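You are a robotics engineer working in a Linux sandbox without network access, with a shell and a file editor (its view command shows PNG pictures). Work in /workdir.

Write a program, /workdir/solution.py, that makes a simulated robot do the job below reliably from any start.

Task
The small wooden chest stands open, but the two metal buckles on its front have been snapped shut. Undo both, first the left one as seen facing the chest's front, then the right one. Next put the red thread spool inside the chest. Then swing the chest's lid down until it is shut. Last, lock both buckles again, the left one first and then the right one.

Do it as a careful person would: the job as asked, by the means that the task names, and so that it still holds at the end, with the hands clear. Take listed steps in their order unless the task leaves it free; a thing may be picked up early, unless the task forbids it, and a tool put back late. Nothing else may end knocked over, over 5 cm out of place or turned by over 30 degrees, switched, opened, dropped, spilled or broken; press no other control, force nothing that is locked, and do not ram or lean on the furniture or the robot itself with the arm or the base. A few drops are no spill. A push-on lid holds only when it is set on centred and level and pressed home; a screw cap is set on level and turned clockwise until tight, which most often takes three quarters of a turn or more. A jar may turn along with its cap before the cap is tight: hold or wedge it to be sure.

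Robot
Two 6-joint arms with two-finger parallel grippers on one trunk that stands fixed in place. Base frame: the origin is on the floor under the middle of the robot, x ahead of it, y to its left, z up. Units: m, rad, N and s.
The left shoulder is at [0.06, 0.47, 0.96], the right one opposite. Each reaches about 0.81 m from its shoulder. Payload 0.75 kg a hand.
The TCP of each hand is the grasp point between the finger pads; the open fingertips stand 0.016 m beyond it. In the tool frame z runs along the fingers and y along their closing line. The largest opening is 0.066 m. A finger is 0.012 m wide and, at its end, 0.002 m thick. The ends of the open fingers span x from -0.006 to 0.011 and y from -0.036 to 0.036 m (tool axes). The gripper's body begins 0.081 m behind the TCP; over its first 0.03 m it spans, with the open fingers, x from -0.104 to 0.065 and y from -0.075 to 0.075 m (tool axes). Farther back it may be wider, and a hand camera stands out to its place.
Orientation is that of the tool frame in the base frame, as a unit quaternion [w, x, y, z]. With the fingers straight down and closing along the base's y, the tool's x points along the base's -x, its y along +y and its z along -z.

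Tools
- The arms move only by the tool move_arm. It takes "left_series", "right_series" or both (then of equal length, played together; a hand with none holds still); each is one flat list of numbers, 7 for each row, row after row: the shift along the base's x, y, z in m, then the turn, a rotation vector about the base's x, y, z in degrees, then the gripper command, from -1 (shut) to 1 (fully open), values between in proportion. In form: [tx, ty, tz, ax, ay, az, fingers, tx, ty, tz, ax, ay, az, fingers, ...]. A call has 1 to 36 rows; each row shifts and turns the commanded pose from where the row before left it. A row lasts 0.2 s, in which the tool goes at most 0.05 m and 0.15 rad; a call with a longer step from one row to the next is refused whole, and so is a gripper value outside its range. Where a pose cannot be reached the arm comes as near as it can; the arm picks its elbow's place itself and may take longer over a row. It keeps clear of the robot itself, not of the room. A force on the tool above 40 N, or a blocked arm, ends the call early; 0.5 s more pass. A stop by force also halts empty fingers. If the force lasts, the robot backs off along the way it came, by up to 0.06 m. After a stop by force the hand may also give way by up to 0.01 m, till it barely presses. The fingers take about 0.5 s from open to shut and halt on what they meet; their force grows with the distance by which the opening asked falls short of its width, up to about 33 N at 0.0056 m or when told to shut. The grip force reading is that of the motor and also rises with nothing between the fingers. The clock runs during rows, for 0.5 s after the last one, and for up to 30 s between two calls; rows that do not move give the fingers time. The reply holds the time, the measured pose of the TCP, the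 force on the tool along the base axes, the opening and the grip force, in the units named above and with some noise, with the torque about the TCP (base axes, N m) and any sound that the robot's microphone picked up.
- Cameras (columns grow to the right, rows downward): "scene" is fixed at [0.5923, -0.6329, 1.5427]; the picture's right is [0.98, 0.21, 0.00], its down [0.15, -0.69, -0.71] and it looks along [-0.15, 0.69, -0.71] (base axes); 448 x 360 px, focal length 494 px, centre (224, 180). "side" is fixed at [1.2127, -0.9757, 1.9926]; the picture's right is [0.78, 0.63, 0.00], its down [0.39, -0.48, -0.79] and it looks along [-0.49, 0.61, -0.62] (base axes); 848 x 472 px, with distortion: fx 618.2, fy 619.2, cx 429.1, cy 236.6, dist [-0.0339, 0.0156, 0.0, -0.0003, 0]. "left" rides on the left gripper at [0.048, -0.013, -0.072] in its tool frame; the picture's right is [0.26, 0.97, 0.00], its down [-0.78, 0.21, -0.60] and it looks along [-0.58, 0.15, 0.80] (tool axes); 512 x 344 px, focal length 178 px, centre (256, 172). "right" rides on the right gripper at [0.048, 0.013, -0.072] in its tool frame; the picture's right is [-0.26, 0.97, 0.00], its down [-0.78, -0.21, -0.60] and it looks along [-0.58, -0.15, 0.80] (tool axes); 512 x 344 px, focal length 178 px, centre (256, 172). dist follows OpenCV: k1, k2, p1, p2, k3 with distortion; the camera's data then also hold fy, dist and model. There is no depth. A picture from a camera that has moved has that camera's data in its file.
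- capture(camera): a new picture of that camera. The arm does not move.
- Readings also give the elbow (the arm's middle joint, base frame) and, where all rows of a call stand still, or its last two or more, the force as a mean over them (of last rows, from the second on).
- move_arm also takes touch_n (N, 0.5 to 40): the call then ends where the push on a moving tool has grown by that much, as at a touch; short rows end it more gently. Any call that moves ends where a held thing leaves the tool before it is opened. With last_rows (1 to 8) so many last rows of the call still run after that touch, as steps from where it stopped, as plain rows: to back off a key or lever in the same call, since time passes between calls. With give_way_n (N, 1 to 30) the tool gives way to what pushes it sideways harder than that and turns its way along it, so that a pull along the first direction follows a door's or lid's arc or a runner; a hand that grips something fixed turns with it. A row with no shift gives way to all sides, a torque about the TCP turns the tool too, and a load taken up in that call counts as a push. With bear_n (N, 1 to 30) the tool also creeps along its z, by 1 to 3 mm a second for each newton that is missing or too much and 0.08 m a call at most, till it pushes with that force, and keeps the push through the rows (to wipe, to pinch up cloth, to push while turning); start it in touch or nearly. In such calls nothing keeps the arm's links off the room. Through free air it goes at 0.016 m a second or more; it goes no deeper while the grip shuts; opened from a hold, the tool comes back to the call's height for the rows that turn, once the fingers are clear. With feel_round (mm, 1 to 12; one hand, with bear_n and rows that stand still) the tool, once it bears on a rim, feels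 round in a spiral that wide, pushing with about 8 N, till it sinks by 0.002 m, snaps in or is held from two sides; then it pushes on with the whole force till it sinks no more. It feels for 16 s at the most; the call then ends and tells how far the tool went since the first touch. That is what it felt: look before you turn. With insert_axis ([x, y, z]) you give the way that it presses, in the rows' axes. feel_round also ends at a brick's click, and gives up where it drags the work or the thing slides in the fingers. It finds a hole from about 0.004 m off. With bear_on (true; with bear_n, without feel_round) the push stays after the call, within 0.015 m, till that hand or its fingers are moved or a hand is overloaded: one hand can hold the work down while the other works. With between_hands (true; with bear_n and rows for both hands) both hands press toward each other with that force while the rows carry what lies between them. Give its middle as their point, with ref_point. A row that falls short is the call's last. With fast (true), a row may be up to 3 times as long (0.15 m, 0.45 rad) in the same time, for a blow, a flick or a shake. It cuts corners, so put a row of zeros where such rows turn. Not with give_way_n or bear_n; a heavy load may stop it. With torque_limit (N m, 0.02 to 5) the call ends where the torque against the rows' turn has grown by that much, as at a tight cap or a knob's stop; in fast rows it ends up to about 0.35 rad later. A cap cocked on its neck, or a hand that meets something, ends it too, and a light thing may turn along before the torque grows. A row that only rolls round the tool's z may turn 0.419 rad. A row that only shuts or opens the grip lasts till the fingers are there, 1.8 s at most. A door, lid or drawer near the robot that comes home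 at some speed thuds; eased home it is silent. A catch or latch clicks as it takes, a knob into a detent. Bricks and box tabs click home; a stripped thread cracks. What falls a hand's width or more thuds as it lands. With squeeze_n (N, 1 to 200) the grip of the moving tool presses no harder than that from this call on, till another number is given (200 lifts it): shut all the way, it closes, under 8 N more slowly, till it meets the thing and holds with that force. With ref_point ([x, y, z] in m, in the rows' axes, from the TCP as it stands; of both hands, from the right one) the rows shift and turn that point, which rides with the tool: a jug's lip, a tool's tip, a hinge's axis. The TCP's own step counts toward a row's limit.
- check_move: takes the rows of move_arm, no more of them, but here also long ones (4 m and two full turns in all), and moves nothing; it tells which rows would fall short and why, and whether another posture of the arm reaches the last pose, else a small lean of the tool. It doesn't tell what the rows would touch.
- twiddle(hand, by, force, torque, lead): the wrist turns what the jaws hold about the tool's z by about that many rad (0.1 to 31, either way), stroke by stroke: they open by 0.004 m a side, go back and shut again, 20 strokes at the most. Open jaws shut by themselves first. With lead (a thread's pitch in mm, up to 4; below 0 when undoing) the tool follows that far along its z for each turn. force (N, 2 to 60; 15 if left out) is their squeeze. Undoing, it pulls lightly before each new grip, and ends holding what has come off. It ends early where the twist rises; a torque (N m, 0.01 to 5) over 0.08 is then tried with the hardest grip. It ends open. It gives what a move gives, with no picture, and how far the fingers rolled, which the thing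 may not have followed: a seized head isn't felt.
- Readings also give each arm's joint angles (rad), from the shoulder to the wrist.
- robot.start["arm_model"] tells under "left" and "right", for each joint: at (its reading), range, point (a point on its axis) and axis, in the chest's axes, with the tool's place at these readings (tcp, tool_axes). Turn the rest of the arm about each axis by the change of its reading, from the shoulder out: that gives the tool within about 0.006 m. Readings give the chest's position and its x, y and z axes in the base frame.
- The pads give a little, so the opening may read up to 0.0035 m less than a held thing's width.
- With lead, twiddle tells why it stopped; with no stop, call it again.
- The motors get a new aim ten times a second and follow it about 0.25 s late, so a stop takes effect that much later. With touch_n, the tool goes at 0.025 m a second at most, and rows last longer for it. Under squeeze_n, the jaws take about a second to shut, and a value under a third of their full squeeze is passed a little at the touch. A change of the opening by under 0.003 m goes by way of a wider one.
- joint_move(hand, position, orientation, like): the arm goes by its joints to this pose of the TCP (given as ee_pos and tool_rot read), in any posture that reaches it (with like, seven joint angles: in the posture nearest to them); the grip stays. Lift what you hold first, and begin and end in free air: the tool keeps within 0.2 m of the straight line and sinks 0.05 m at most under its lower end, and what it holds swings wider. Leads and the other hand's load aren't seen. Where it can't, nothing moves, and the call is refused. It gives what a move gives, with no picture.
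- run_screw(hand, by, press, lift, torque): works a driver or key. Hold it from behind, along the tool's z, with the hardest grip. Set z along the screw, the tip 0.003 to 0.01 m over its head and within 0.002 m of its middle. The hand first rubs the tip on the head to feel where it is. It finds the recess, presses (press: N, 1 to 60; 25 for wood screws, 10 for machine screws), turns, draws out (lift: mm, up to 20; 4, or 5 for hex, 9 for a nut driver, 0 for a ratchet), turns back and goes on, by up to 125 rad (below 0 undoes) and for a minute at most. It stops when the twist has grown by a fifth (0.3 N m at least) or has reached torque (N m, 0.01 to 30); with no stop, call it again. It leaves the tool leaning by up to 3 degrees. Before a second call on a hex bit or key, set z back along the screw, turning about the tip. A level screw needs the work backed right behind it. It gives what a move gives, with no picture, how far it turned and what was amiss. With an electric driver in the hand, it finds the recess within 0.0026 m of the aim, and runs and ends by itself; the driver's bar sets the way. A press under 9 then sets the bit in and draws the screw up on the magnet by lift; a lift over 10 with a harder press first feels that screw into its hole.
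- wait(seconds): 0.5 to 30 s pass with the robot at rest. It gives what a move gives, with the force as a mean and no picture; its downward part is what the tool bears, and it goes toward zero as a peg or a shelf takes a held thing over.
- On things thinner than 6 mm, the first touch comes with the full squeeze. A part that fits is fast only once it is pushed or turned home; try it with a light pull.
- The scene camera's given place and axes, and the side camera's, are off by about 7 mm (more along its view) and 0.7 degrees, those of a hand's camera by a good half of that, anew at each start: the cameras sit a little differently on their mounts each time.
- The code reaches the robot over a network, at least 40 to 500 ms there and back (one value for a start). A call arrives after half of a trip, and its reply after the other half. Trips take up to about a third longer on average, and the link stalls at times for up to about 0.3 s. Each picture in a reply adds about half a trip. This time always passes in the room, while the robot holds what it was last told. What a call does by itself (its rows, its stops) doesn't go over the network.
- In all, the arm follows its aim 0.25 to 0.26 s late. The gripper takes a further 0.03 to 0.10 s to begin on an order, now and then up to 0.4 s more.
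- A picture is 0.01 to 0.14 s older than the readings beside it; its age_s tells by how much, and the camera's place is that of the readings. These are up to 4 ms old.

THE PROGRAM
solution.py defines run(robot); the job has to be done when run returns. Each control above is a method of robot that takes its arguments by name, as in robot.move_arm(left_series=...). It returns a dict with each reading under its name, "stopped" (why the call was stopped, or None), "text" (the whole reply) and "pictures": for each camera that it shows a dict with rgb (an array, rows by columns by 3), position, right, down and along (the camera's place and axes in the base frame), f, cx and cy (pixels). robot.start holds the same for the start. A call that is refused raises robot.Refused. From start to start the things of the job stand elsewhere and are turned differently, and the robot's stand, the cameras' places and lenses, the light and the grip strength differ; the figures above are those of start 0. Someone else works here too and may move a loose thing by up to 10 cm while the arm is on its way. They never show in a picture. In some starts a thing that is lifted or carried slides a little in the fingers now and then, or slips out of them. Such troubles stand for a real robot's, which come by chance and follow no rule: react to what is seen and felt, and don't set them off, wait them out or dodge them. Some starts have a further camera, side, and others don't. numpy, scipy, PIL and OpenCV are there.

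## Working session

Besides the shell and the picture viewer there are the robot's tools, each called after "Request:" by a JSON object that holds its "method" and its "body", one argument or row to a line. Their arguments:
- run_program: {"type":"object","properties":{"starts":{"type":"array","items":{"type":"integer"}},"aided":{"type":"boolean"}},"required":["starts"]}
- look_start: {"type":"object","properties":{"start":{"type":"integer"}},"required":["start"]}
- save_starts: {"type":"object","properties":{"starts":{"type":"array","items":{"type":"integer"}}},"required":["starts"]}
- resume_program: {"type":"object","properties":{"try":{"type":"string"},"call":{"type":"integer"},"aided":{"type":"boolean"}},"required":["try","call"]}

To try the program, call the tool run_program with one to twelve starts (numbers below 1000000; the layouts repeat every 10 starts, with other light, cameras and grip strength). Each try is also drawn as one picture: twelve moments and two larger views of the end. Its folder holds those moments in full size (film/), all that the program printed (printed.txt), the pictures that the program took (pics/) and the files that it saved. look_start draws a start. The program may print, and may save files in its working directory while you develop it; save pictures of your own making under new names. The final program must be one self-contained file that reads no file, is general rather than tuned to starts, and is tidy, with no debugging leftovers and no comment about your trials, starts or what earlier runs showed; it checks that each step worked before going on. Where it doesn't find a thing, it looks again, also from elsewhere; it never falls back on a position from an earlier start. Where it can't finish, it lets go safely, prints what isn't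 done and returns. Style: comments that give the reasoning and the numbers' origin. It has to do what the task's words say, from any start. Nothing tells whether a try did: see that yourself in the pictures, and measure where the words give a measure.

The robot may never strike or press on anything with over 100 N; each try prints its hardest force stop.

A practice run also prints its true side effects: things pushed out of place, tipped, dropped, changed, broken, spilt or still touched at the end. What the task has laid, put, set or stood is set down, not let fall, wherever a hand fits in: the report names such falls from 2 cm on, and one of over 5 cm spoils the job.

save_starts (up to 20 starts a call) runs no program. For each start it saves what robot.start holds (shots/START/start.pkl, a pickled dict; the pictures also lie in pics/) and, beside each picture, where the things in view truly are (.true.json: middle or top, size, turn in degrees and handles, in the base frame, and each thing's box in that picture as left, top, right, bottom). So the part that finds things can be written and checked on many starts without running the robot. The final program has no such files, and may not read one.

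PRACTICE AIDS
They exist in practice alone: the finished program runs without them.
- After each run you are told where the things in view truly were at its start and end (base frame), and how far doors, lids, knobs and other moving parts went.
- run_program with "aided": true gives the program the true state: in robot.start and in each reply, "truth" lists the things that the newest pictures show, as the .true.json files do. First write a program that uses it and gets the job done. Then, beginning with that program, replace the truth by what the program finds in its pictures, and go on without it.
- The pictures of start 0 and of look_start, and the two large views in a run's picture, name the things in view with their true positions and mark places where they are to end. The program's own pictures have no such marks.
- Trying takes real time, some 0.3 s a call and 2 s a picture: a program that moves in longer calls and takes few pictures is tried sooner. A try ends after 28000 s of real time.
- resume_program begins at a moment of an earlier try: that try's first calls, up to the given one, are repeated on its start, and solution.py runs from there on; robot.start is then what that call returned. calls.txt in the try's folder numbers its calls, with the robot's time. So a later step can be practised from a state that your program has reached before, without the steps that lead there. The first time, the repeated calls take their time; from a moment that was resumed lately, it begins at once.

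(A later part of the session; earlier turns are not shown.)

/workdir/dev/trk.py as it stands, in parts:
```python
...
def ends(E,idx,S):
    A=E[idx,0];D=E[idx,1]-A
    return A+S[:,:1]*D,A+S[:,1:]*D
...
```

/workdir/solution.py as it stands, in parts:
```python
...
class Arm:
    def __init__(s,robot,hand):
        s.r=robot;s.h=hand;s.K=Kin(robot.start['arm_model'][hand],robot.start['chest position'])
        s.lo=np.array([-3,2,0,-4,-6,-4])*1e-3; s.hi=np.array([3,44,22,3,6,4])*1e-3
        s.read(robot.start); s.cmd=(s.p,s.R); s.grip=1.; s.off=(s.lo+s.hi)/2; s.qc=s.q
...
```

View /workdir/pics/m.png

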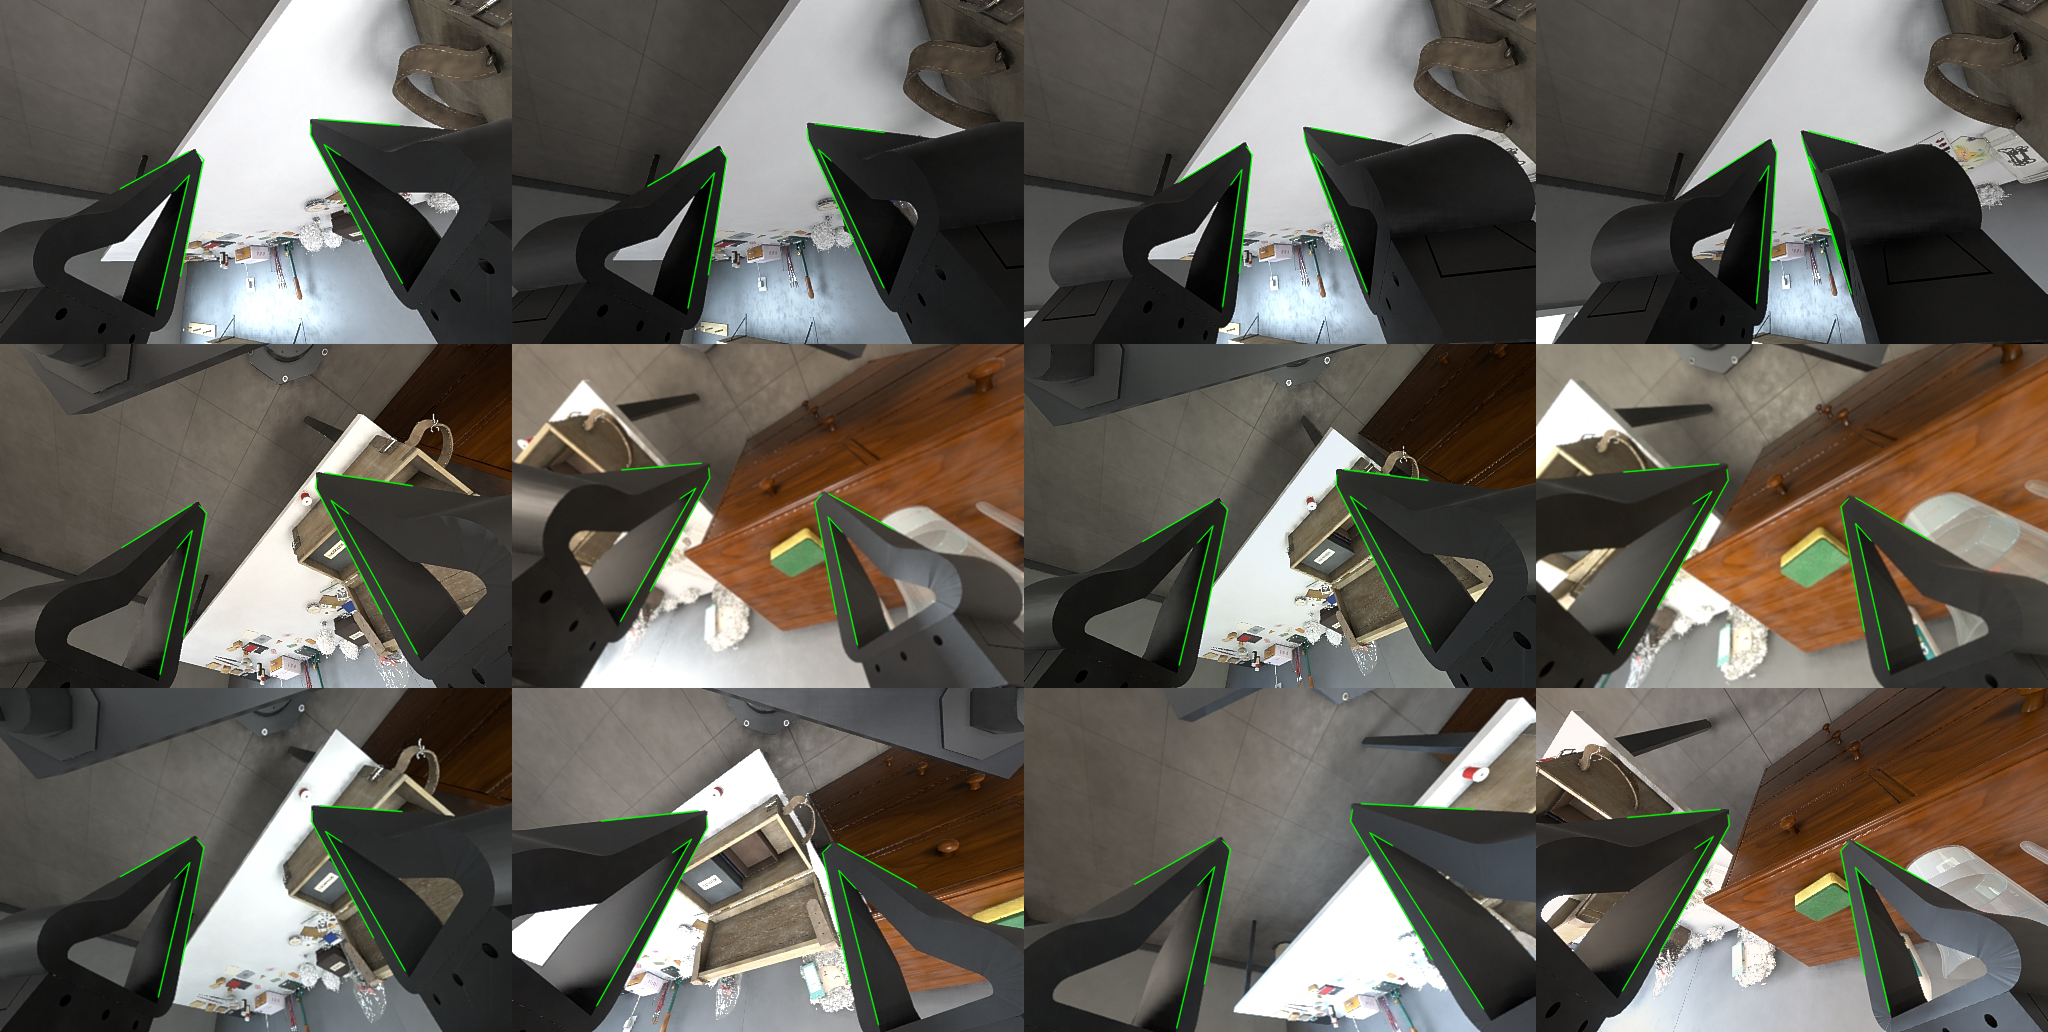

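```bash
mkdir -p /workdir/src && cd /workdir/src && cat > 10_head.py <<'EOF'
"""Undo a chest's two buckles, put the red spool in, shut the lid, lock up again.

The arm's readings are off by millimetres and degrees, while a buckle is only
33 mm long. So everything is planned in the chest's own frame, and the hand
cameras measure where the fingers truly are in it, by fitting the chest's edges
and the fingers' edges to each picture.

Chest frame: origin on the table under the chest's middle, u to the right as
seen facing its front, v towards its back, w up. Lengths are in metres.
"""
import cv2
import numpy as np
from scipy.spatial.transform import Rotation

# The chest's measures come from fitting its edges in pictures from many sides.
HALF_U, HALF_V, RIM, WALL = 0.181, 0.087, 0.147, 0.008
LID_HEIGHT, LID_OPEN = 0.033, 95.0
LID_HINGE = np.array([0.0, 0.088, RIM])
BAND_U, BAND_THICK = 0.1535, 0.0015     # inner edge of the leather corner bands
BUCKLE_U = {"left": -0.1665, "right": 0.1665}
BUCKLE_V, BUCKLE_W = -0.090, 0.066      # the buckles' hinge
LOCKED, UNDONE = 170.0, 0.0             # degrees up from hanging straight down
TABLE_Z = 0.76                          # first guess, refined with the chest's pose

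# Tool frame: the middle of the fingertips' end edge, and the widest opening.
TIP = np.array([0.0026, 0.0, 0.016])
MAX_GAP = 0.066


class Failed(Exception):
    """A step can't be finished; the text says why."""


class OutOfReach(Failed):
    """The arm has no posture for a pose."""


def unit(v):
    return np.asarray(v, float) / np.linalg.norm(v)


def turn(vector):
    """Rotation matrix of a rotation vector."""
    return cv2.Rodrigues(np.asarray(vector, float))[0]


def turn_between(start, end):
    """Rotation vector that takes one orientation to another."""
    return Rotation.from_matrix(end @ start.T).as_rotvec()


def about_u(degrees):
    return turn([np.radians(degrees), 0, 0])


def about_w(degrees):
    return turn([0, 0, np.radians(degrees)])


def tool_axes(pitch, yaw=0.0, roll=0.0):
    """Fingers along v and closing along u, then dipped, swung and rolled (degrees)."""
    level = np.array([[0.0, -1, 0], [0, 0, 1], [-1, 0, 0]])
    return about_w(yaw) @ about_u(-pitch) @ level @ about_w(roll)


def shifted(pose, delta):
    """A pose moved by a shift (3 numbers) and a rotation vector (3 numbers)."""
    return pose[0] + delta[:3], turn(delta[3:]) @ pose[1]


def pose_change(start, end):
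    return np.r_[end[0] - start[0], turn_between(start[1], end[1])]


def on_lid(points, angle):
    """Where points of the shut lid are when it stands open by angle degrees."""
    return (np.asarray(points, float) - LID_HINGE) @ about_u(-angle).T + LID_HINGE


EOF
cat > 20_arm.py <<'EOF'
# ---------------------------------------------------------------- the arms

class Arm:
    """One arm, moved in its own readings, with its joints' friction made up for."""

    JOINTS = [0, 1, 3, 4, 5, 6]     # the third of the seven readings is no joint

    def __init__(self, robot, hand):
        self.robot, self.hand = robot, hand
        model = robot.start["arm_model"][hand]
        trunk = np.array(robot.start["chest position"])
        self.at = np.array(model["at"])[self.JOINTS]
        self.limits = np.array(model["range"])[self.JOINTS]
        self.points = np.array(model["point"])[self.JOINTS] + trunk
        self.axes = np.array([unit(model["axis"][j]) for j in self.JOINTS])
        self.tcp = np.array(model["tcp"]) + trunk
        self.tcp_axes = Rotation.from_matrix(np.array(model["tool_axes"]).T).as_matrix()
        # A joint sticks while reading minus command is within this band (rad).
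        # The shoulder's and elbow's bands are wide and offset by gravity. These
        # are typical values from free moves; every free move refines them.
        self.rising = np.array([-3, 2, 0, -4, -6, -4]) * 1e-3
        self.falling = np.array([3, 44, 22, 3, 6, 4]) * 1e-3
        self.grip = 1.0
        self.read(robot.start)
        self.lag = np.zeros(6)
        self.command = self.forward(self.q)

    def forward(self, q, jacobian=False):
        """Pose of the TCP at these joint angles."""
        axes, shift, joints = np.eye(3), np.zeros(3), []
        for point, axis, angle in zip(self.points, self.axes, q - self.at):
            joints.append((axes @ point + shift, axes @ axis))
            step = turn(axis * angle)
            shift = shift + axes @ (point - step @ point)
            axes = axes @ step
        pose = axes @ self.tcp + shift, axes @ self.tcp_axes
        if not jacobian:
            return pose
        points, directions = np.array(joints).transpose(1, 0, 2)
        return pose, np.vstack([np.cross(directions, pose[0] - points).T, directions.T])

    def inverse(self, pose, q):
        """Joint angles near q for a pose, with room left for the friction's lead."""
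        low, high = self.limits[:, 0] + 0.05, self.limits[:, 1] - 0.05
        low[2] = 0.42       # the elbow is straight at 0.2 rad, and weak close to that
        for _ in range(80):
            now, jac = self.forward(q, jacobian=True)
            error = pose_change(now, pose)
            if np.linalg.norm(error) < 3e-5:
                return q
            step = jac.T @ np.linalg.solve(jac @ jac.T + 2e-5 * np.eye(6), error)
            q = np.clip(q + step * min(1.0, 0.2 / np.abs(step).max()), low, high)
        raise OutOfReach(f"the {self.hand} arm can't reach {np.round(pose[0], 3)}")

    def read(self, reply):
        self.reply = reply
        self.gap = reply[self.hand + "_finger_gap"]
        # The angles are rounded to 1 mrad; the TCP's reading is finer and refines them.
        q = np.array(reply[self.hand + "_joint angles"])[self.JOINTS]
        pose, jac = self.forward(q, jacobian=True)
        miss = np.array(reply[self.hand + "_ee_pos"]) - pose[0]
        self.q = q + jac[:3].T @ np.linalg.solve(jac[:3] @ jac[:3].T + 3e-3 * np.eye(3), miss)

    def follow(self, postures, grip=None, settle=0, free=True, **options):
        """Take the joints through these postures; False if the robot stopped early.

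        Each joint is commanded ahead by its friction band's edge on the side
        it moves to. free says that nothing is touched, so that what is left of
        the lag at the end is friction and may be learnt.
        """
        self.grip = self.grip if grip is None else grip
        rows, command, q, travel = [], self.command, self.q, np.zeros(6)
        for posture in postures:
            step, q = posture - q, posture
            travel = np.where(step * travel >= 0, travel + step, step)
            self.lag = np.where(travel > 0.0015, self.rising,
                                np.where(travel < -0.0015, self.falling, self.lag))
            target = self.forward(q - self.lag)
            change = pose_change(command, target)
            # A row may go 0.05 m and 0.15 rad.
            count = int(max(np.linalg.norm(change[:3]) / 0.049,
                            np.linalg.norm(change[3:]) / 0.148)) + 1
            rows += [[*change[:3] / count, *np.degrees(change[3:]) / count, self.grip]] * count
            command = target
        rows += [[0, 0, 0, 0, 0, 0, self.grip]] * settle
        for first in range(0, len(rows), 36):
            series = [float(x) for row in rows[first:first + 36] for x in row]
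            self.read(self.robot.move_arm(**{self.hand + "_series": series}, **options))
            if self.reply["stopped"]:
                self.command, self.lag = self.forward(self.q), np.zeros(6)
                return False
        self.command = command
        if free:
            miss = np.where(np.abs(travel) > 0.006, np.clip(self.q - q, -0.015, 0.015), 0)
            self.rising = self.rising + miss * np.where(travel > 0, 0.5, 0.15)
            self.falling = self.falling + miss * np.where(travel < 0, 0.5, 0.15)
        return True

    def set_gap(self, gap, **options):
        self.follow([], grip=2 * gap / MAX_GAP - 1, settle=2, free=False, **options)

    def jump(self, q):
        """Go to a posture through free air; this also makes the command known exactly."""
        position, axes = self.forward(q)
        self.read(self.robot.joint_move(
            hand=self.hand, position=position.tolist(),
            orientation=np.roll(Rotation.from_matrix(axes).as_quat(), 1).tolist(),
            like=np.insert(q, 2, 0).tolist()))
        self.command, self.lag = (position, axes), self.q - q


EOF
cat > 30_vision.py <<'EOF'
# ---------------------------------------------------------------- fitting edges

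class Picture:
    """A camera's picture. Poses given to it are (place, axes) of the camera."""

    def __init__(self, data):
        self.rgb = data["rgb"]
        self.smooth = cv2.GaussianBlur(self.rgb.astype(np.float32), (0, 0), 0.6)
        self.focal = np.array([data["f"], data.get("fy", data["f"])])
        self.centre = np.array([data["cx"], data["cy"]]) - 0.5
        self.dist = np.array(data["dist"]) if data.get("dist") is not None else np.zeros(5)
        axes = np.c_[data["right"], data["down"], data["along"]]
        self.given = np.array(data["position"]), Rotation.from_matrix(axes).as_matrix()
        self.covered = np.zeros(self.rgb.shape[:2], np.uint8)

    def project(self, pose, points):
        """Pixels of points; those behind the camera land far outside the picture."""
        local = (np.asarray(points, float) - pose[0]) @ pose[1]
        plane = local[..., :2] / np.maximum(local[..., 2:], 0.004)
        if self.dist.any():
            r2 = np.minimum((plane ** 2).sum(-1, keepdims=True), 1.5)
            plane = plane * (1 + self.dist[0] * r2 + self.dist[1] * r2 ** 2)
        return plane * self.focal + self.centre + 1e4 * (local[..., 2:] < 0.004)

    def ray(self, pose, pixel):
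        plane = (np.asarray(pixel, float) - self.centre) / self.focal
        r2 = plane @ plane
        return pose[1] @ unit([*plane / (1 + self.dist[0] * r2 + self.dist[1] * r2 ** 2), 1])

    def shows(self, pixels):
        """Which pixels are in the picture and not covered."""
        size = np.array(self.covered.shape[::-1])
        x, y = np.moveaxis(np.clip(np.round(pixels), 0, size - 1).astype(int), -1, 0)
        return ((pixels > 2) & (pixels < size - 3)).all(-1) & (self.covered[y, x] == 0)

    def cover(self, pose, points, margin=3):
        """Leave out the part of the picture in which a convex body is seen."""
        hull = cv2.convexHull(self.project(pose, points).astype(np.int32))
        cv2.fillConvexPoly(self.covered, hull, 1)
        cv2.polylines(self.covered, [hull], True, 1, 2 * margin)


ANY_SIDE = (0, 0, 0)


class Shape:
    """Straight edges (start, end, way to the brighter side), and blocks that hide them."""

    def __init__(self, edges, blocks=()):
        self.edges = np.array(edges, float)
        self.blocks = blocks        # (lowest corner, highest corner, lid angle)

    def hidden(self, eye, points):
        hidden = np.zeros(points.shape[:-1], bool)
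        for low, high, angle in self.blocks:
            start = on_lid(eye, -angle)
            way = on_lid(points, -angle) - start + 1e-9
            # Blocks are taken 0.8 mm smaller, so that they don't hide their own edges.
            a, b = (np.add(low, 8e-4) - start) / way, (np.add(high, -8e-4) - start) / way
            enter, leave = np.minimum(a, b).max(-1), np.maximum(a, b).min(-1)
            hidden |= (enter < leave) & (enter < 1) & (leave > 0)
        return hidden

    def pieces(self, picture, pose, length):
        """The edges' visible parts, cut into pieces about length pixels long."""
        along = np.linspace(0, 1, 150)[:, None]
        points = self.edges[:, None, 0] * (1 - along) + self.edges[:, None, 1] * along
        pixels = picture.project(pose, points)
        visible = picture.shows(pixels) & ~self.hidden(pose[0], points)
        pieces = []
        for edge, pts, pix, seen in zip(self.edges, points, pixels, visible):
            bounds = np.flatnonzero(np.diff(np.r_[0, seen, 0])).reshape(-1, 2)
            for first, last in bounds:
                run = np.linalg.norm(pix[first:last] - pix[first], axis=1)
                count = int(run[-1] / length + 0.55)
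                cuts = first + np.searchsorted(run, np.linspace(0, run[-1] - 1e-6, count + 1))
                pieces += [(pts[a], pts[b], edge[2]) for a, b in zip(cuts, cuts[1:]) if b > a]
        return np.array(pieces).reshape(-1, 3, 3)


def chest_shape(lid):
    """The chest with its lid at this angle; None leaves the lid out."""
    a, b, band = HALF_U, HALF_V, HALF_V + BAND_THICK
    edges = [((-0.15, -b, 0), (0.15, -b, 0), (0, -1, -1))]
    for s in (-1, 1):
        edges += [((s * 0.156, -band, 0), (s * 0.177, -band, 0), (0, -1, -1)),
                  ((s * a, -band + 7e-4, 0), (s * a, -band + 7e-4, 0.06), ANY_SIDE),
                  ((s * BAND_U, -band, 0.002), (s * BAND_U, -band, 0.06), ANY_SIDE),
                  ((s * a, -b, 0.102), (s * a, -b, RIM), ANY_SIDE),
                  ((s * a, -b, 0), (s * a, b, 0), (s, 0, -1)),
                  ((s * a, b, 0), (s * a, b, RIM), ANY_SIDE),
                  ((s * a, -b, RIM), (s * a, b, RIM), ANY_SIDE)]
    edges.append(((-0.15, -b, RIM), (0.15, -b, RIM), ANY_SIDE))
    i, j = a - WALL, b - WALL
    blocks = [((-a, -b, 0), (a, -j, RIM), 0), ((-a, j, 0), (a, b, RIM), 0),
              ((-a, -b, 0), (-i, b, RIM), 0), ((i, -b, 0), (a, b, RIM), 0),
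              ((-a, -b, 0), (a, b, 0.02), 0)]
    # The rim's top catches more light than the walls inside.
    edges += [((-i, -j, RIM), (i, -j, RIM), (0, -1, 0)), ((-i, j, RIM), (i, j, RIM), (0, 1, 1))]
    edges += [((s * i, -j, RIM), (s * i, j, RIM), (s, 0, 0)) for s in (-1, 1)]
    if lid is not None:
        top = RIM + LID_HEIGHT
        own = [((-0.15, -b, top), (0.15, -b, top), ANY_SIDE),
               ((-0.15, b, top), (0.15, b, top), ANY_SIDE)]
        for s in (-1, 1):
            own += [((s * a, -b, top), (s * a, b, top), ANY_SIDE),
                    ((s * a, -b, RIM), (s * a, -b, top), ANY_SIDE)]
        if lid > 5:
            # The hanging straps hide the front half of the lid's side walls.
            own += [((-0.15, -b, RIM), (0.15, -b, RIM), ANY_SIDE),
                    ((-0.15, -j, RIM), (0.15, -j, RIM), (0, -1, 0))]
            for s in (-1, 1):
                own += [((s * a, 0.01, RIM), (s * a, b, RIM), ANY_SIDE),
                        ((s * i, 0.01, RIM), (s * i, j, RIM), (s, 0, 0))]
        edges += [(*on_lid([p, q], lid), about_u(-lid) @ side) for p, q, side in own]
        blocks += [((-a, -b, RIM), (a, -j, top), lid), ((-a, j, RIM), (a, b, top), lid),
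                   ((-a, -b, RIM), (-i, b, top), lid), ((i, -b, RIM), (a, b, top), lid),
                   ((-a, -b, top - WALL), (a, b, top), lid)]
    return Shape(edges, blocks)


def on_finger(points, side, gap):
    """Tool-frame places of points given in mm on one finger (y outwards from its pad)."""
    return (np.array(points) / 1000 + [0, gap / 2, 0]) * [1, side, 1]


def finger_shape(gap):
    """The fingers' edges that a hand camera sees, triangulated over several openings."""
    outline = [((7.0, 0, 16.2), (-2.0, 0, 16.8), ANY_SIDE),        # the tip's end
               ((-2.4, 0, 17.0), (-23.0, 5.8, -40), ANY_SIDE),     # far edge
               ((7.2, 4.0, 16.0), (14.4, 20.0, -20), ANY_SIDE),    # near, outer edge
               ((1.3, 1.8, -0.5), (-17.7, 7.1, -53), (-1, 0, 0)),  # rim of the window
               ((1.3, 1.8, -0.5), (3.2, 3.9, -14), (1, 0, 0))]
    return Shape([(*on_finger([p, q], side, gap), bright)
                  for side in (-1, 1) for p, q, bright in outline])


def cover_fingers(picture, mount, gap):
    blade = [(7.6, 0, 16.5), (-2.4, 0, 17), (7.4, 4, 16.5), (19, 28, -42), (17, 4, -38),
             (-33, 7, -62), (0, 7, -62)]
    root = [(x, y, z) for y in (5, 34)
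            for x, z in ((16, -38), (23, -46), (24, -54), (16, -70), (-30, -70), (-26, -50))]
    for side in (-1, 1):
        for part in (blade, root):
            picture.cover(mount, on_finger(part, side, gap))


class Profiles:
    """Contrast across each piece of edge, out to reach pixels on both sides."""

    def __init__(self, picture, pose, pieces, reach):
        self.picture, self.pose, self.ends = picture, pose, pieces[:, :2]
        a, b = picture.project(pose, self.ends).transpose(1, 0, 2)
        self.middle = (a + b) / 2
        self.normal = (b - a)[:, ::-1] * [-1, 1] / np.linalg.norm(b - a, axis=1)[:, None]
        steps = np.arange(-reach - 1, reach + 1.01, 0.5)
        line = a[:, None] + np.linspace(0, 1, 12)[:, None] * (b - a)[:, None]
        grid = line[:, :, None] + steps[:, None] * self.normal[:, None, None]
        grid = grid.reshape(-1, len(steps), 2).astype(np.float32)
        colour = cv2.remap(picture.smooth, grid, None, cv2.INTER_LINEAR,
                           borderMode=cv2.BORDER_REPLICATE)
        colour = colour.reshape(len(a), 12, len(steps), 3).mean(1)
        change = colour[:, 2:] - colour[:, :-2]
        centre = self.ends.mean(1)
        bright = picture.project(pose, centre + pieces[:, 2] * 1e-3) - picture.project(pose, centre)
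        wrong_way = change.mean(2) * (bright * self.normal).sum(1)[:, None] < 0
        self.offsets = steps[1:-1]
        self.slope = np.where(wrong_way, 0, np.sqrt((change ** 2).mean(2)))
        # Relative to the brightness around, so that light and shade don't matter.
        self.contrast = self.slope / (cv2.blur(colour.mean(2), (9, 1))[:, 1:-1] + 15)

    def expected(self, pose):
        """How far each piece would lie along its normal with the camera at pose."""
        return ((self.picture.project(pose, self.ends).mean(1) - self.middle) * self.normal).sum(1)

    def jacobian(self):
        return np.array([self.expected(shifted(self.pose, d)) / 1e-5 for d in np.eye(6) * 1e-5]).T

    def peaks(self):
        """Offset and weight (0 to 1) of each piece's four clearest edges."""
        s = self.slope
        height = np.where((s[:, 1:-1] > s[:, :-2]) & (s[:, 1:-1] >= s[:, 2:]),
                          self.contrast[:, 1:-1], 0)
        best, row = np.argsort(-height, axis=1)[:, :4], np.arange(len(s))[:, None]
        a, b, c = s[row, best], s[row, best + 1], s[row, best + 2]
        offset = self.offsets[best + 1] + 0.25 * (a - c) / np.minimum(a - 2 * b + c, -1e-6)
        return np.where(height[row, best] > 0, offset, 0), edge_weight(height[row, best])


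def edge_weight(contrast):
    """Wood grain stays under a contrast of about 0.06; true edges are above it."""
    return contrast ** 2 / (contrast ** 2 + 0.06 ** 2)


def rough_pose(picture, shape, pose, spread):
    """The most promising change of pose, by a random search within the spread."""
    pieces = shape.pieces(picture, pose, 18)
    if len(pieces) < 8:
        return np.zeros(6)
    profiles = Profiles(picture, pose, pieces, 45)
    worth = cv2.GaussianBlur(edge_weight(0.75 * profiles.contrast), (25, 1), 3.5)
    scale, random = np.linalg.cholesky(spread), np.random.default_rng(0)
    effect = profiles.jacobian() @ scale
    tries = np.r_[np.zeros((1, 6)), random.normal(size=(6000, 6))]
    for shrink in 0.35 * 0.7 ** np.arange(6):
        place = np.round((tries @ effect.T - profiles.offsets[0]) * 2).astype(int)
        value = worth[np.arange(len(pieces)), np.clip(place, 0, worth.shape[1] - 1)].mean(1)
        best = tries[np.argsort(0.002 * (tries ** 2).sum(1) - value)[:100]]
        tries = np.r_[best, np.repeat(best, 30, 0) + random.normal(size=(3000, 6)) * shrink]
    return scale @ best[0]


def refine_pose(picture, shape, pose, spread, delta):
    """Robust fit of the edges, from pose changed by delta and with spread as its prior.

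    Returns the change, its covariance, and the share of the edges that was found.
    """
    prior = np.linalg.inv(spread)
    for reach, sigma in ((7, 3.0), (4, 1.5), (3, 0.8)):
        now = shifted(pose, delta)
        pieces = shape.pieces(picture, now, 12)
        if len(pieces) < 12:
            return np.zeros(6), spread, 0.0
        profiles = Profiles(picture, now, pieces, reach)
        (offsets, weights), jac = profiles.peaks(), profiles.jacobian()
        for _ in range(8):
            misses = offsets - profiles.expected(shifted(pose, delta))[:, None]
            fits = weights * np.exp(-0.5 * (misses / sigma) ** 2)
            pick = np.arange(len(fits)), fits.argmax(1)
            weighted = jac.T * fits[pick] / sigma ** 2
            information = weighted @ jac + prior
            delta = delta + np.linalg.solve(information, weighted @ misses[pick] - prior @ delta)
    return delta, np.linalg.inv(information), fits[pick].mean()


def fit_pose(picture, shape, pose, spread):
    """The better of the fits from the expected pose and from a search around it."""
    prior = np.linalg.inv(spread)
    fits = [refine_pose(picture, shape, pose, spread, start)
            for start in (np.zeros(6), rough_pose(picture, shape, pose, spread))]
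    return max(fits, key=lambda fit: fit[2] - 0.002 * fit[0] @ prior @ fit[0])


EOF
cat > 40_world.py <<'EOF'
# ---------------------------------------------------------------- where things are

class World:
    """Kalman filter for the chest's pose and for the errors of arms and cameras."""

    CHEST = slice(0, 4)     # x, y, z and yaw in the base frame
    PART = {"right": slice(4, 10), "left": slice(10, 16),       # true minus read joint angles
            "scene": slice(16, 22), "side": slice(22, 28)}      # true minus given camera pose
    GOOD_FIT = 0.55         # right fits find 0.7 to 0.9 of the edges, wrong ones under 0.5

    def __init__(self, robot):
        self.robot = robot
        self.arms = {hand: Arm(robot, hand) for hand in ("left", "right")}
        self.lid = LID_OPEN
        self.state = np.zeros(28)
        # The task's figures: tools are 2 to 6 degrees off, fixed cameras 7 mm and 0.7 degrees.
        joints, camera = [0.015, 0.02, 0.02, 0.03, 0.04, 0.03], [0.008] * 3 + [0.01] * 3
        self.spread = np.diag([0.015, 0.015, 0.008, 0.03] + joints * 2 + camera * 2) ** 2
        self.mounts, self.finger_pictures, self.last_look = {}, {}, {}
        for hand, arm in self.arms.items():
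            picture = Picture(robot.start["pictures"][hand])
            position, axes = arm.forward(arm.q)
            self.mounts[hand] = axes.T @ (picture.given[0] - position), axes.T @ picture.given[1]
            self.finger_pictures[hand] = [picture]
            self.last_look[hand] = arm.q
        self.given_mounts = dict(self.mounts)

    def to_chest(self, pose, state=None):
        state = self.state if state is None else state
        axes = turn([0, 0, state[3]])
        return (pose[0] - state[:3]) @ axes, axes.T @ pose[1]

    def to_base(self, pose):
        axes = turn([0, 0, self.state[3]])
        return self.state[:3] + axes @ pose[0], axes @ pose[1]

    def tool(self, hand, state=None):
        """True pose of a hand's TCP in the chest frame."""
        state = self.state if state is None else state
        arm = self.arms[hand]
        return self.to_chest(arm.forward(arm.q + state[self.PART[hand]]), state)

    def tip(self, hand):
        position, axes = self.tool(hand)
        return position + axes @ TIP

    def posture(self, hand, tip, axes, near=None):
        """The joint readings at which the fingertips are at tip, in the chest frame."""
        arm, error = self.arms[hand], self.state[self.PART[hand]]
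        near = arm.q if near is None else near
        return arm.inverse(self.to_base((tip - axes @ TIP, axes)), near + error) - error

    def camera(self, name, picture, state=None):
        """True pose of a camera in the chest frame."""
        state = self.state if state is None else state
        if name not in self.arms:
            return self.to_chest(shifted(picture.given, state[self.PART[name]]), state)
        position, axes = self.tool(name, state)
        return position + axes @ self.mounts[name][0], axes @ self.mounts[name][1]

    def calibrate(self, hand):
        """Find where the camera sits on its hand, from how it sees the open fingers.

        In the mean of several pictures the fingers stay sharp and the rest fades.
        """
        pictures = self.finger_pictures[hand]
        mean = pictures[0]
        mean.smooth = np.mean([cv2.GaussianBlur(p.rgb.astype(np.float32), (0, 0), 0.6)
                               for p in pictures], axis=0)
        spread = np.diag([0.004] * 3 + [0.004] * 3) ** 2
        given = self.given_mounts[hand]
        delta, _, found = fit_pose(mean, finger_shape(MAX_GAP), given, spread)
        if found > self.GOOD_FIT:
            self.mounts[hand] = shifted(given, delta)
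        return found

    def doubt_chest(self, distance):
        """Allow for the chest having been pushed about this far."""
        self.spread[self.CHEST, self.CHEST] += np.diag([distance, distance, 0, distance * 4]) ** 2

    def capture(self, name):
        picture = Picture(self.robot.capture(camera=name)["pictures"][name])
        if name in self.arms:
            arm, part = self.arms[name], self.PART[name]
            if arm.gap > MAX_GAP - 0.001 and len(self.finger_pictures[name]) < 6:
                self.finger_pictures[name].append(picture)
                self.calibrate(name)
            cover_fingers(picture, self.mounts[name], arm.gap)
            # Play and sag make the joints' errors drift by some mrad as the arm moves.
            drift = 0.0015 + 0.012 * np.minimum(np.abs(arm.q - self.last_look[name]), 0.6)
            self.spread[part, part] += np.diag(drift ** 2)
            self.last_look[name] = arm.q
        return picture

    def prior(self, name, picture):
        """Expected camera pose, its covariance, and its Jacobian by the state."""
        pose = self.camera(name, picture)
        jac = np.zeros((6, len(self.state)))
        for i in np.r_[self.CHEST, self.PART[name]]:
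            nudged = self.state + 1e-5 * np.eye(len(self.state))[i]
            jac[:, i] = pose_change(pose, self.camera(name, picture, nudged)) / 1e-5
        return pose, jac @ self.spread @ jac.T + np.diag([2e-4] * 3 + [1e-3] * 3) ** 2, jac

    def learn(self, name, picture):
        """Fit the chest in a picture, and if it fits, correct the state by that."""
        pose, spread, jac = self.prior(name, picture)
        delta, left, picture.found = fit_pose(picture, chest_shape(self.lid), pose, spread)
        if picture.found > self.GOOD_FIT:
            gain = self.spread @ jac.T @ np.linalg.inv(spread)
            self.state = self.state + gain @ delta
            self.spread = self.spread - gain @ (spread - left) @ gain.T
        picture.pose = self.camera(name, picture)
        return picture.found > self.GOOD_FIT

    def look(self, name):
        picture = self.capture(name)
        self.learn(name, picture)
        return picture

    def path(self, hand, waypoints, step=0.025):
        """Postures along straight lines through (tip, axes) waypoints."""
        q, start, postures = self.arms[hand].q, (self.tip(hand), self.tool(hand)[1]), []
        for end in waypoints:
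            change = pose_change(start, end)
            count = int(max(np.linalg.norm(change[:3]) / step, np.linalg.norm(change[3:]) / 0.1)) + 1
            for i in range(1, count + 1):
                q = self.posture(hand, *shifted(start, change * i / count), near=q)
                postures.append(q)
            start = end
        return postures

    def move(self, hand, *waypoints, step=0.025, **options):
        waypoints = [(np.asarray(tip, float), axes) for tip, axes in waypoints]
        return self.arms[hand].follow(self.path(hand, waypoints, step), **options)


EOF
cd ../dev; cat > dbg.py <<'EOF'
# ---- development aids
import pickle
np.set_printoptions(precision=1,suppress=True,linewidth=160)
LOG=[]
def dump(): pickle.dump(LOG,open('log.pkl','wb'))
def truth(rep):
    t=rep.get('truth') or []
    if isinstance(t,dict): t=t['things']
    return {x['name']:x for x in t}
def spy(robot,W):
    cap=robot.capture
    def capture(camera):
        r=cap(camera=camera); W.last_cap=r; return r
    robot.capture=capture
def peek(W,tag,name='right',learn=True):
    before=W.tip(name) if name in W.arms else None
    p=W.capture(name)
    if learn: W.learn(name,p)
    else: p.pose=W.camera(name,p); p.found=0
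    T=truth(W.last_cap)
    ang={k.replace('chest ',''):v['now'] for k,v in T.items() if 'buckle' in k or k=='chest lid' or 'strap' in k}
    if name in W.arms:
        a=W.arms[name]
        print(tag,'t',a.reply['time_s'],'found %.2f'%p.found,'tip',W.tip(name)*1000,'d',(W.tip(name)-before)*1000,'gap %.1f'%(a.gap*1000),'F',np.array(a.reply[name+'_wrist_force']),ang,T.get('wooden chest',{}).get('centre'),a.reply['stopped'] or '',a.reply.get('sound',''))
    else: print(tag,name,ang)
    LOG.append((tag,dict(pictures=W.last_cap['pictures'],truth=T,pose=p.pose,covered=p.covered,found=p.found,state=W.state.copy(),mounts=dict(W.mounts),q={h:a.q for h,a in W.arms.items()},gap={h:a.gap for h,a in W.arms.items()},lid=W.lid)))
    return p
def aided_world(robot):
    W=World(robot);spy(robot,W);T=truth(robot.start)
    W.state[:4]=[*T['wooden chest']['centre'][:2],0.76,np.radians(T['wooden chest']['yaw'])]
    return W
def arc(side,ang,r):
    a=np.radians(ang);return np.array([BUCKLE_U[side],BUCKLE_V-r*np.sin(a),BUCKLE_W-r*np.cos(a)])
EOF
cat > e5.py <<'EOF'
def run(robot):
  try:
    W=aided_world(robot);a=W.arms['right'];h='right'
    a.jump(W.posture(h,np.array([-0.05,-0.18,0.27]),tool_axes(65)));peek(W,'a')
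    W.move(h,((-0.166,-0.15,0.15),tool_axes(55)));peek(W,'b')
    R=tool_axes(48)
    W.move(h,((-0.1665,-0.125,0.09),R));peek(W,'c')
    print('mount',pose_change(W.given_mounts[h],W.mounts[h])*1000)
    t=np.array([-0.1665,-0.0945,0.078])
    W.move(h,(t+[0,-0.012,0.005],R),step=0.01);peek(W,'d')
    W.move(h,(t,R),step=0.005);peek(W,'e')
    a.set_gap(0,squeeze_n=6);print(a.reply['text']);peek(W,'f')
    off=t-arc('left',145,0.018)
    for ang in (130,110,90,70,50,30):
        W.move(h,(arc('left',ang,0.018)+off,R),step=0.004,free=False);peek(W,f'g{ang}');print('   want',(arc('left',ang,0.018)+off)*1000)
    a.set_gap(MAX_GAP);peek(W,'h')
    W.move(h,((-0.1665,-0.125,0.07),R));peek(W,'i')
    W.move(h,((-0.08,-0.125,0.11),R));peek(W,'j')
  finally: dump()
EOF
cat > mk.sh <<'EOF'
#!/bin/bash
cd /workdir; cat src/[0-8]*.py dev/dbg.py dev/$1 > solution.py; python3 -m py_compile solution.py && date
EOF
chmod +x mk.sh; ./mk.sh e5.py
```

```text
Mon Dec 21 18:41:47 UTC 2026
```

Request:
{"method": "run_program", "body": {
  "starts": [0],
  "aided": true
}}

```text
start 0: the program ran to its end; ended at 35 s after 30 calls; force stops 0; side effects: none; picture: runs/007_start0/film.png
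truly, at the start (base frame, m): left chest buckle middle [0.382, 0.023, 0.842], turned to 170.0 degrees (shut 170.0, open 0.0); right chest buckle middle [0.617, -0.212, 0.842], turned to 170.0 degrees (shut 170.0, open 0.0); thread spool middle [0.439, -0.073, 0.781], turned -19.0 degrees; wooden chest middle [0.565, -0.029, 0.833], turned -45.0 degrees; chest lid middle [0.65, 0.056, 0.992], turned to 95.0 degrees (shut 0.0, open 95.0); sponge middle [0.46, 0.544, 1.029]; water jug middle [0.346, 0.714, 1.085], turned 155.0 degrees; top right pine drawer middle [0.525, 0.592, 0.872], slid to 0.0 (shut 0.0, open 0.3); left lid strap middle [0.52, 0.154, 1.039], turned to 88.0 degrees (shut 0.0, open -100.0); kettle switch middle [0.227, 0.881, 1.051], turned to 0.0 degrees (shut 0.0, open 14.0); left chest handle middle [0.391, 0.109, 0.845], turned to -0.2 degrees (shut -50.0, open 78.0); spray bottle trigger middle [0.582, 0.8, 1.238], turned to -0.0 degrees (shut 0.0, open 20.0)
truly, at the end (base frame, m): left chest buckle middle [0.377, 0.019, 0.814], turned to 43.1 degrees (shut 170.0, open 0.0); right chest buckle middle [0.617, -0.212, 0.842], turned to 170.0 degrees (shut 170.0, open 0.0); thread spool middle [0.439, -0.073, 0.781], turned -19.0 degrees; wooden chest middle [0.566, -0.028, 0.833], turned -45.0 degrees; chest lid middle [0.651, 0.056, 0.992], turned to 95.0 degrees (shut 0.0, open 95.0); notions box middle [0.549, -0.009, 0.793], turned -45.0 degrees; left chest handle middle [0.393, 0.111, 0.845], turned to -0.6 degrees (shut -50.0, open 78.0); sponge middle [0.46, 0.544, 1.029]; notions box lid middle [0.642, -0.104, 0.863], turned -45.0 degrees; notions box lid middle [0.642, -0.103, 0.811], turned -45.0 degrees; water jug middle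 [0.346, 0.714, 1.085], turned 155.0 degrees; left lid strap middle [0.522, 0.156, 1.039], turned to 88.8 degrees (shut 0.0, open -100.0); right chest handle middle [0.692, -0.192, 0.829], turned to -50.0 degrees (shut -50.0, open 78.0); right lid strap middle [0.759, -0.084, 1.04], turned to 88.8 degrees (shut 0.0, open -100.0); wooden typewriter shape middle [0.722, 0.15, 0.791], turned -23.0 degrees; top right pine drawer middle [0.525, 0.592, 0.872], slid to 0.0 (shut 0.0, open 0.3)
truly, parts that move: left chest buckle turns from 170 (shut) to 0 (open) degrees: 170 at the start, 43 to 170 on the way, 43.1 at the end; right chest buckle turns from 170 (shut) to 0 (open) degrees: 170 at the start, 170 to 170 on the way, 170 at the end; chest lid turns from 0 (shut) to 95 (open) degrees: 95 at the start, 95 to 95 on the way, 95 at the end; top right pine drawer slides from 0 (shut) to 300 (open) mm: 0 at the start, 0 to 0 on the way, 0 at the end; left lid strap turns from 0 (shut) to -100 (open) degrees: 88 at the start, 88 to 88.8 on the way, 88.8 at the end; kettle switch turns from 0 (shut) to 14 (open) degrees: 0 at the start, 0 to 0 on the way, 0 at the end; left chest handle turns from -50 (shut) to 78 (open) degrees: -0.2 at the start, -0.6 to -0.2 on the way, -0.6 at the end; spray bottle trigger turns from 0 (shut) to 20 (open) degrees: -0 at the start, -0 to -0 on the way, -0 at the end
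[1.04, 0.586, 0.0, 1.613, -0.648, 0.337, 0.819]
right_elbow: [0.1685, -0.2844, 1.1768]
right joints allow a turn about the tool's z of: [2.269, -3.84]
chest position: [-0.0002, -0.0001, 0.96]
chest axes: [[1.0, 0.0, 0.0001], [0.0, 1.0, 0.0001], [-0.0001, -0.0001, 1.0]]
f t 15.3 found 0.87 tip [-166.5  -93.1   78.6] d [-0.1 -0.1  0. ] gap 37.2 F [-5.4 -7.   4.9] {'left buckle': 169.7, 'right buckle': 170.0, 'lid': 95.0, 'left lid strap': 88.2} [0.565, -0.029, 0.833]  
g130 t 17.1 found 0.87 tip [-166.6  -97.4   77.1] d [-0.2 -0.4 -0.3] gap 37.2 F [ 8.2 15.6 -4.7] {'left buckle': 156.5, 'right buckle': 170.0, 'lid': 95.0, 'left lid strap': 88.3} [0.565, -0.029, 0.833]  
   want [-166.5  -98.    74.8]
g110 t 19.1 found 0.87 tip [-166.6  -99.5   72. ] d [-0.2  0.2 -0.1] gap 36.5 F [0.4 4.1 7. ] {'left buckle': 144.3, 'right buckle': 170.0, 'lid': 95.0, 'left lid strap': 88.3} [0.565, -0.029, 0.833]  
   want [-166.5 -101.1   69.4]
g90 t 21.0 found 0.86 tip [-166.7 -100.6   66.5] d [-0.  -0.2 -0.1] gap 36.5 F [0.2 4.  7.2] {'left buckle': 125.3, 'right buckle': 170.0, 'lid': 95.0, 'left lid strap': 88.3} [0.565, -0.029, 0.833]  
   want [-166.5 -102.2   63.3]
g70 t 23.0 found 0.85 tip [-166.6 -101.4   57.9] d [-0.   0.3  0.2] gap 36.5 F [-0.7  1.   6.3] {'left buckle': 87.6, 'right buckle': 170.0, 'lid': 95.0, 'left lid strap': 88.4} [0.565, -0.029, 0.833]  
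   want [-166.5 -101.1   57.1]
g50 t 24.9 found 0.83 tip [-166.7  -96.    52. ] d [0.5 0.3 0.4] gap 36.5 F [-5.7 -7.9  5.1] {'left buckle': 54.0, 'right buckle': 170.0, 'lid': 95.0, 'left lid strap': 88.7} [0.566, -0.028, 0.833]  
   want [-166.5  -98.    51.7]
g30 t 27.3 found 0.79 tip [-167.   -92.3   49.2] d [ 0.3 -0.8 -0.2] gap 35.0 F [-10.3 -18.3   5.7] {'left buckle': 43.0, 'right buckle': 170.0, 'lid': 95.0, 'left lid strap': 88.8} [0.566, -0.028, 0.833]  
   want [-166.5  -93.2   47.7]
h t 30.1 found 0.82 tip [-168.3  -93.    49. ] d [-0.1 -0.7 -0.3] gap 66.0 F [-1.2 -2.5 -0.3] {'left buckle': 43.1, 'right buckle': 170.0, 'lid': 95.0, 'left lid strap': 88.8} [0.566, -0.028, 0.833]  
i t 32.0 found 0.85 tip [-167.6 -126.3   72. ] d [-0.2 -1.2 -0.3] gap 66.0 F [ 7.9 11.7 -8. ] {'left buckle': 43.1, 'right buckle': 170.0, 'lid': 95.0, 'left lid strap': 88.8} [0.566, -0.028, 0.833]  
j t 34.2 found 0.64 tip [ -79.  -124.7  112.8] d [1.3 0.7 1.6] gap 66.0 F [ 8.7 11.1 -6.6] {'left buckle': 43.1, 'right buckle': 170.0, 'lid': 95.0, 'left lid strap': 88.8, 'right lid strap': 88.8} [0.566, -0.028, 0.833]
```

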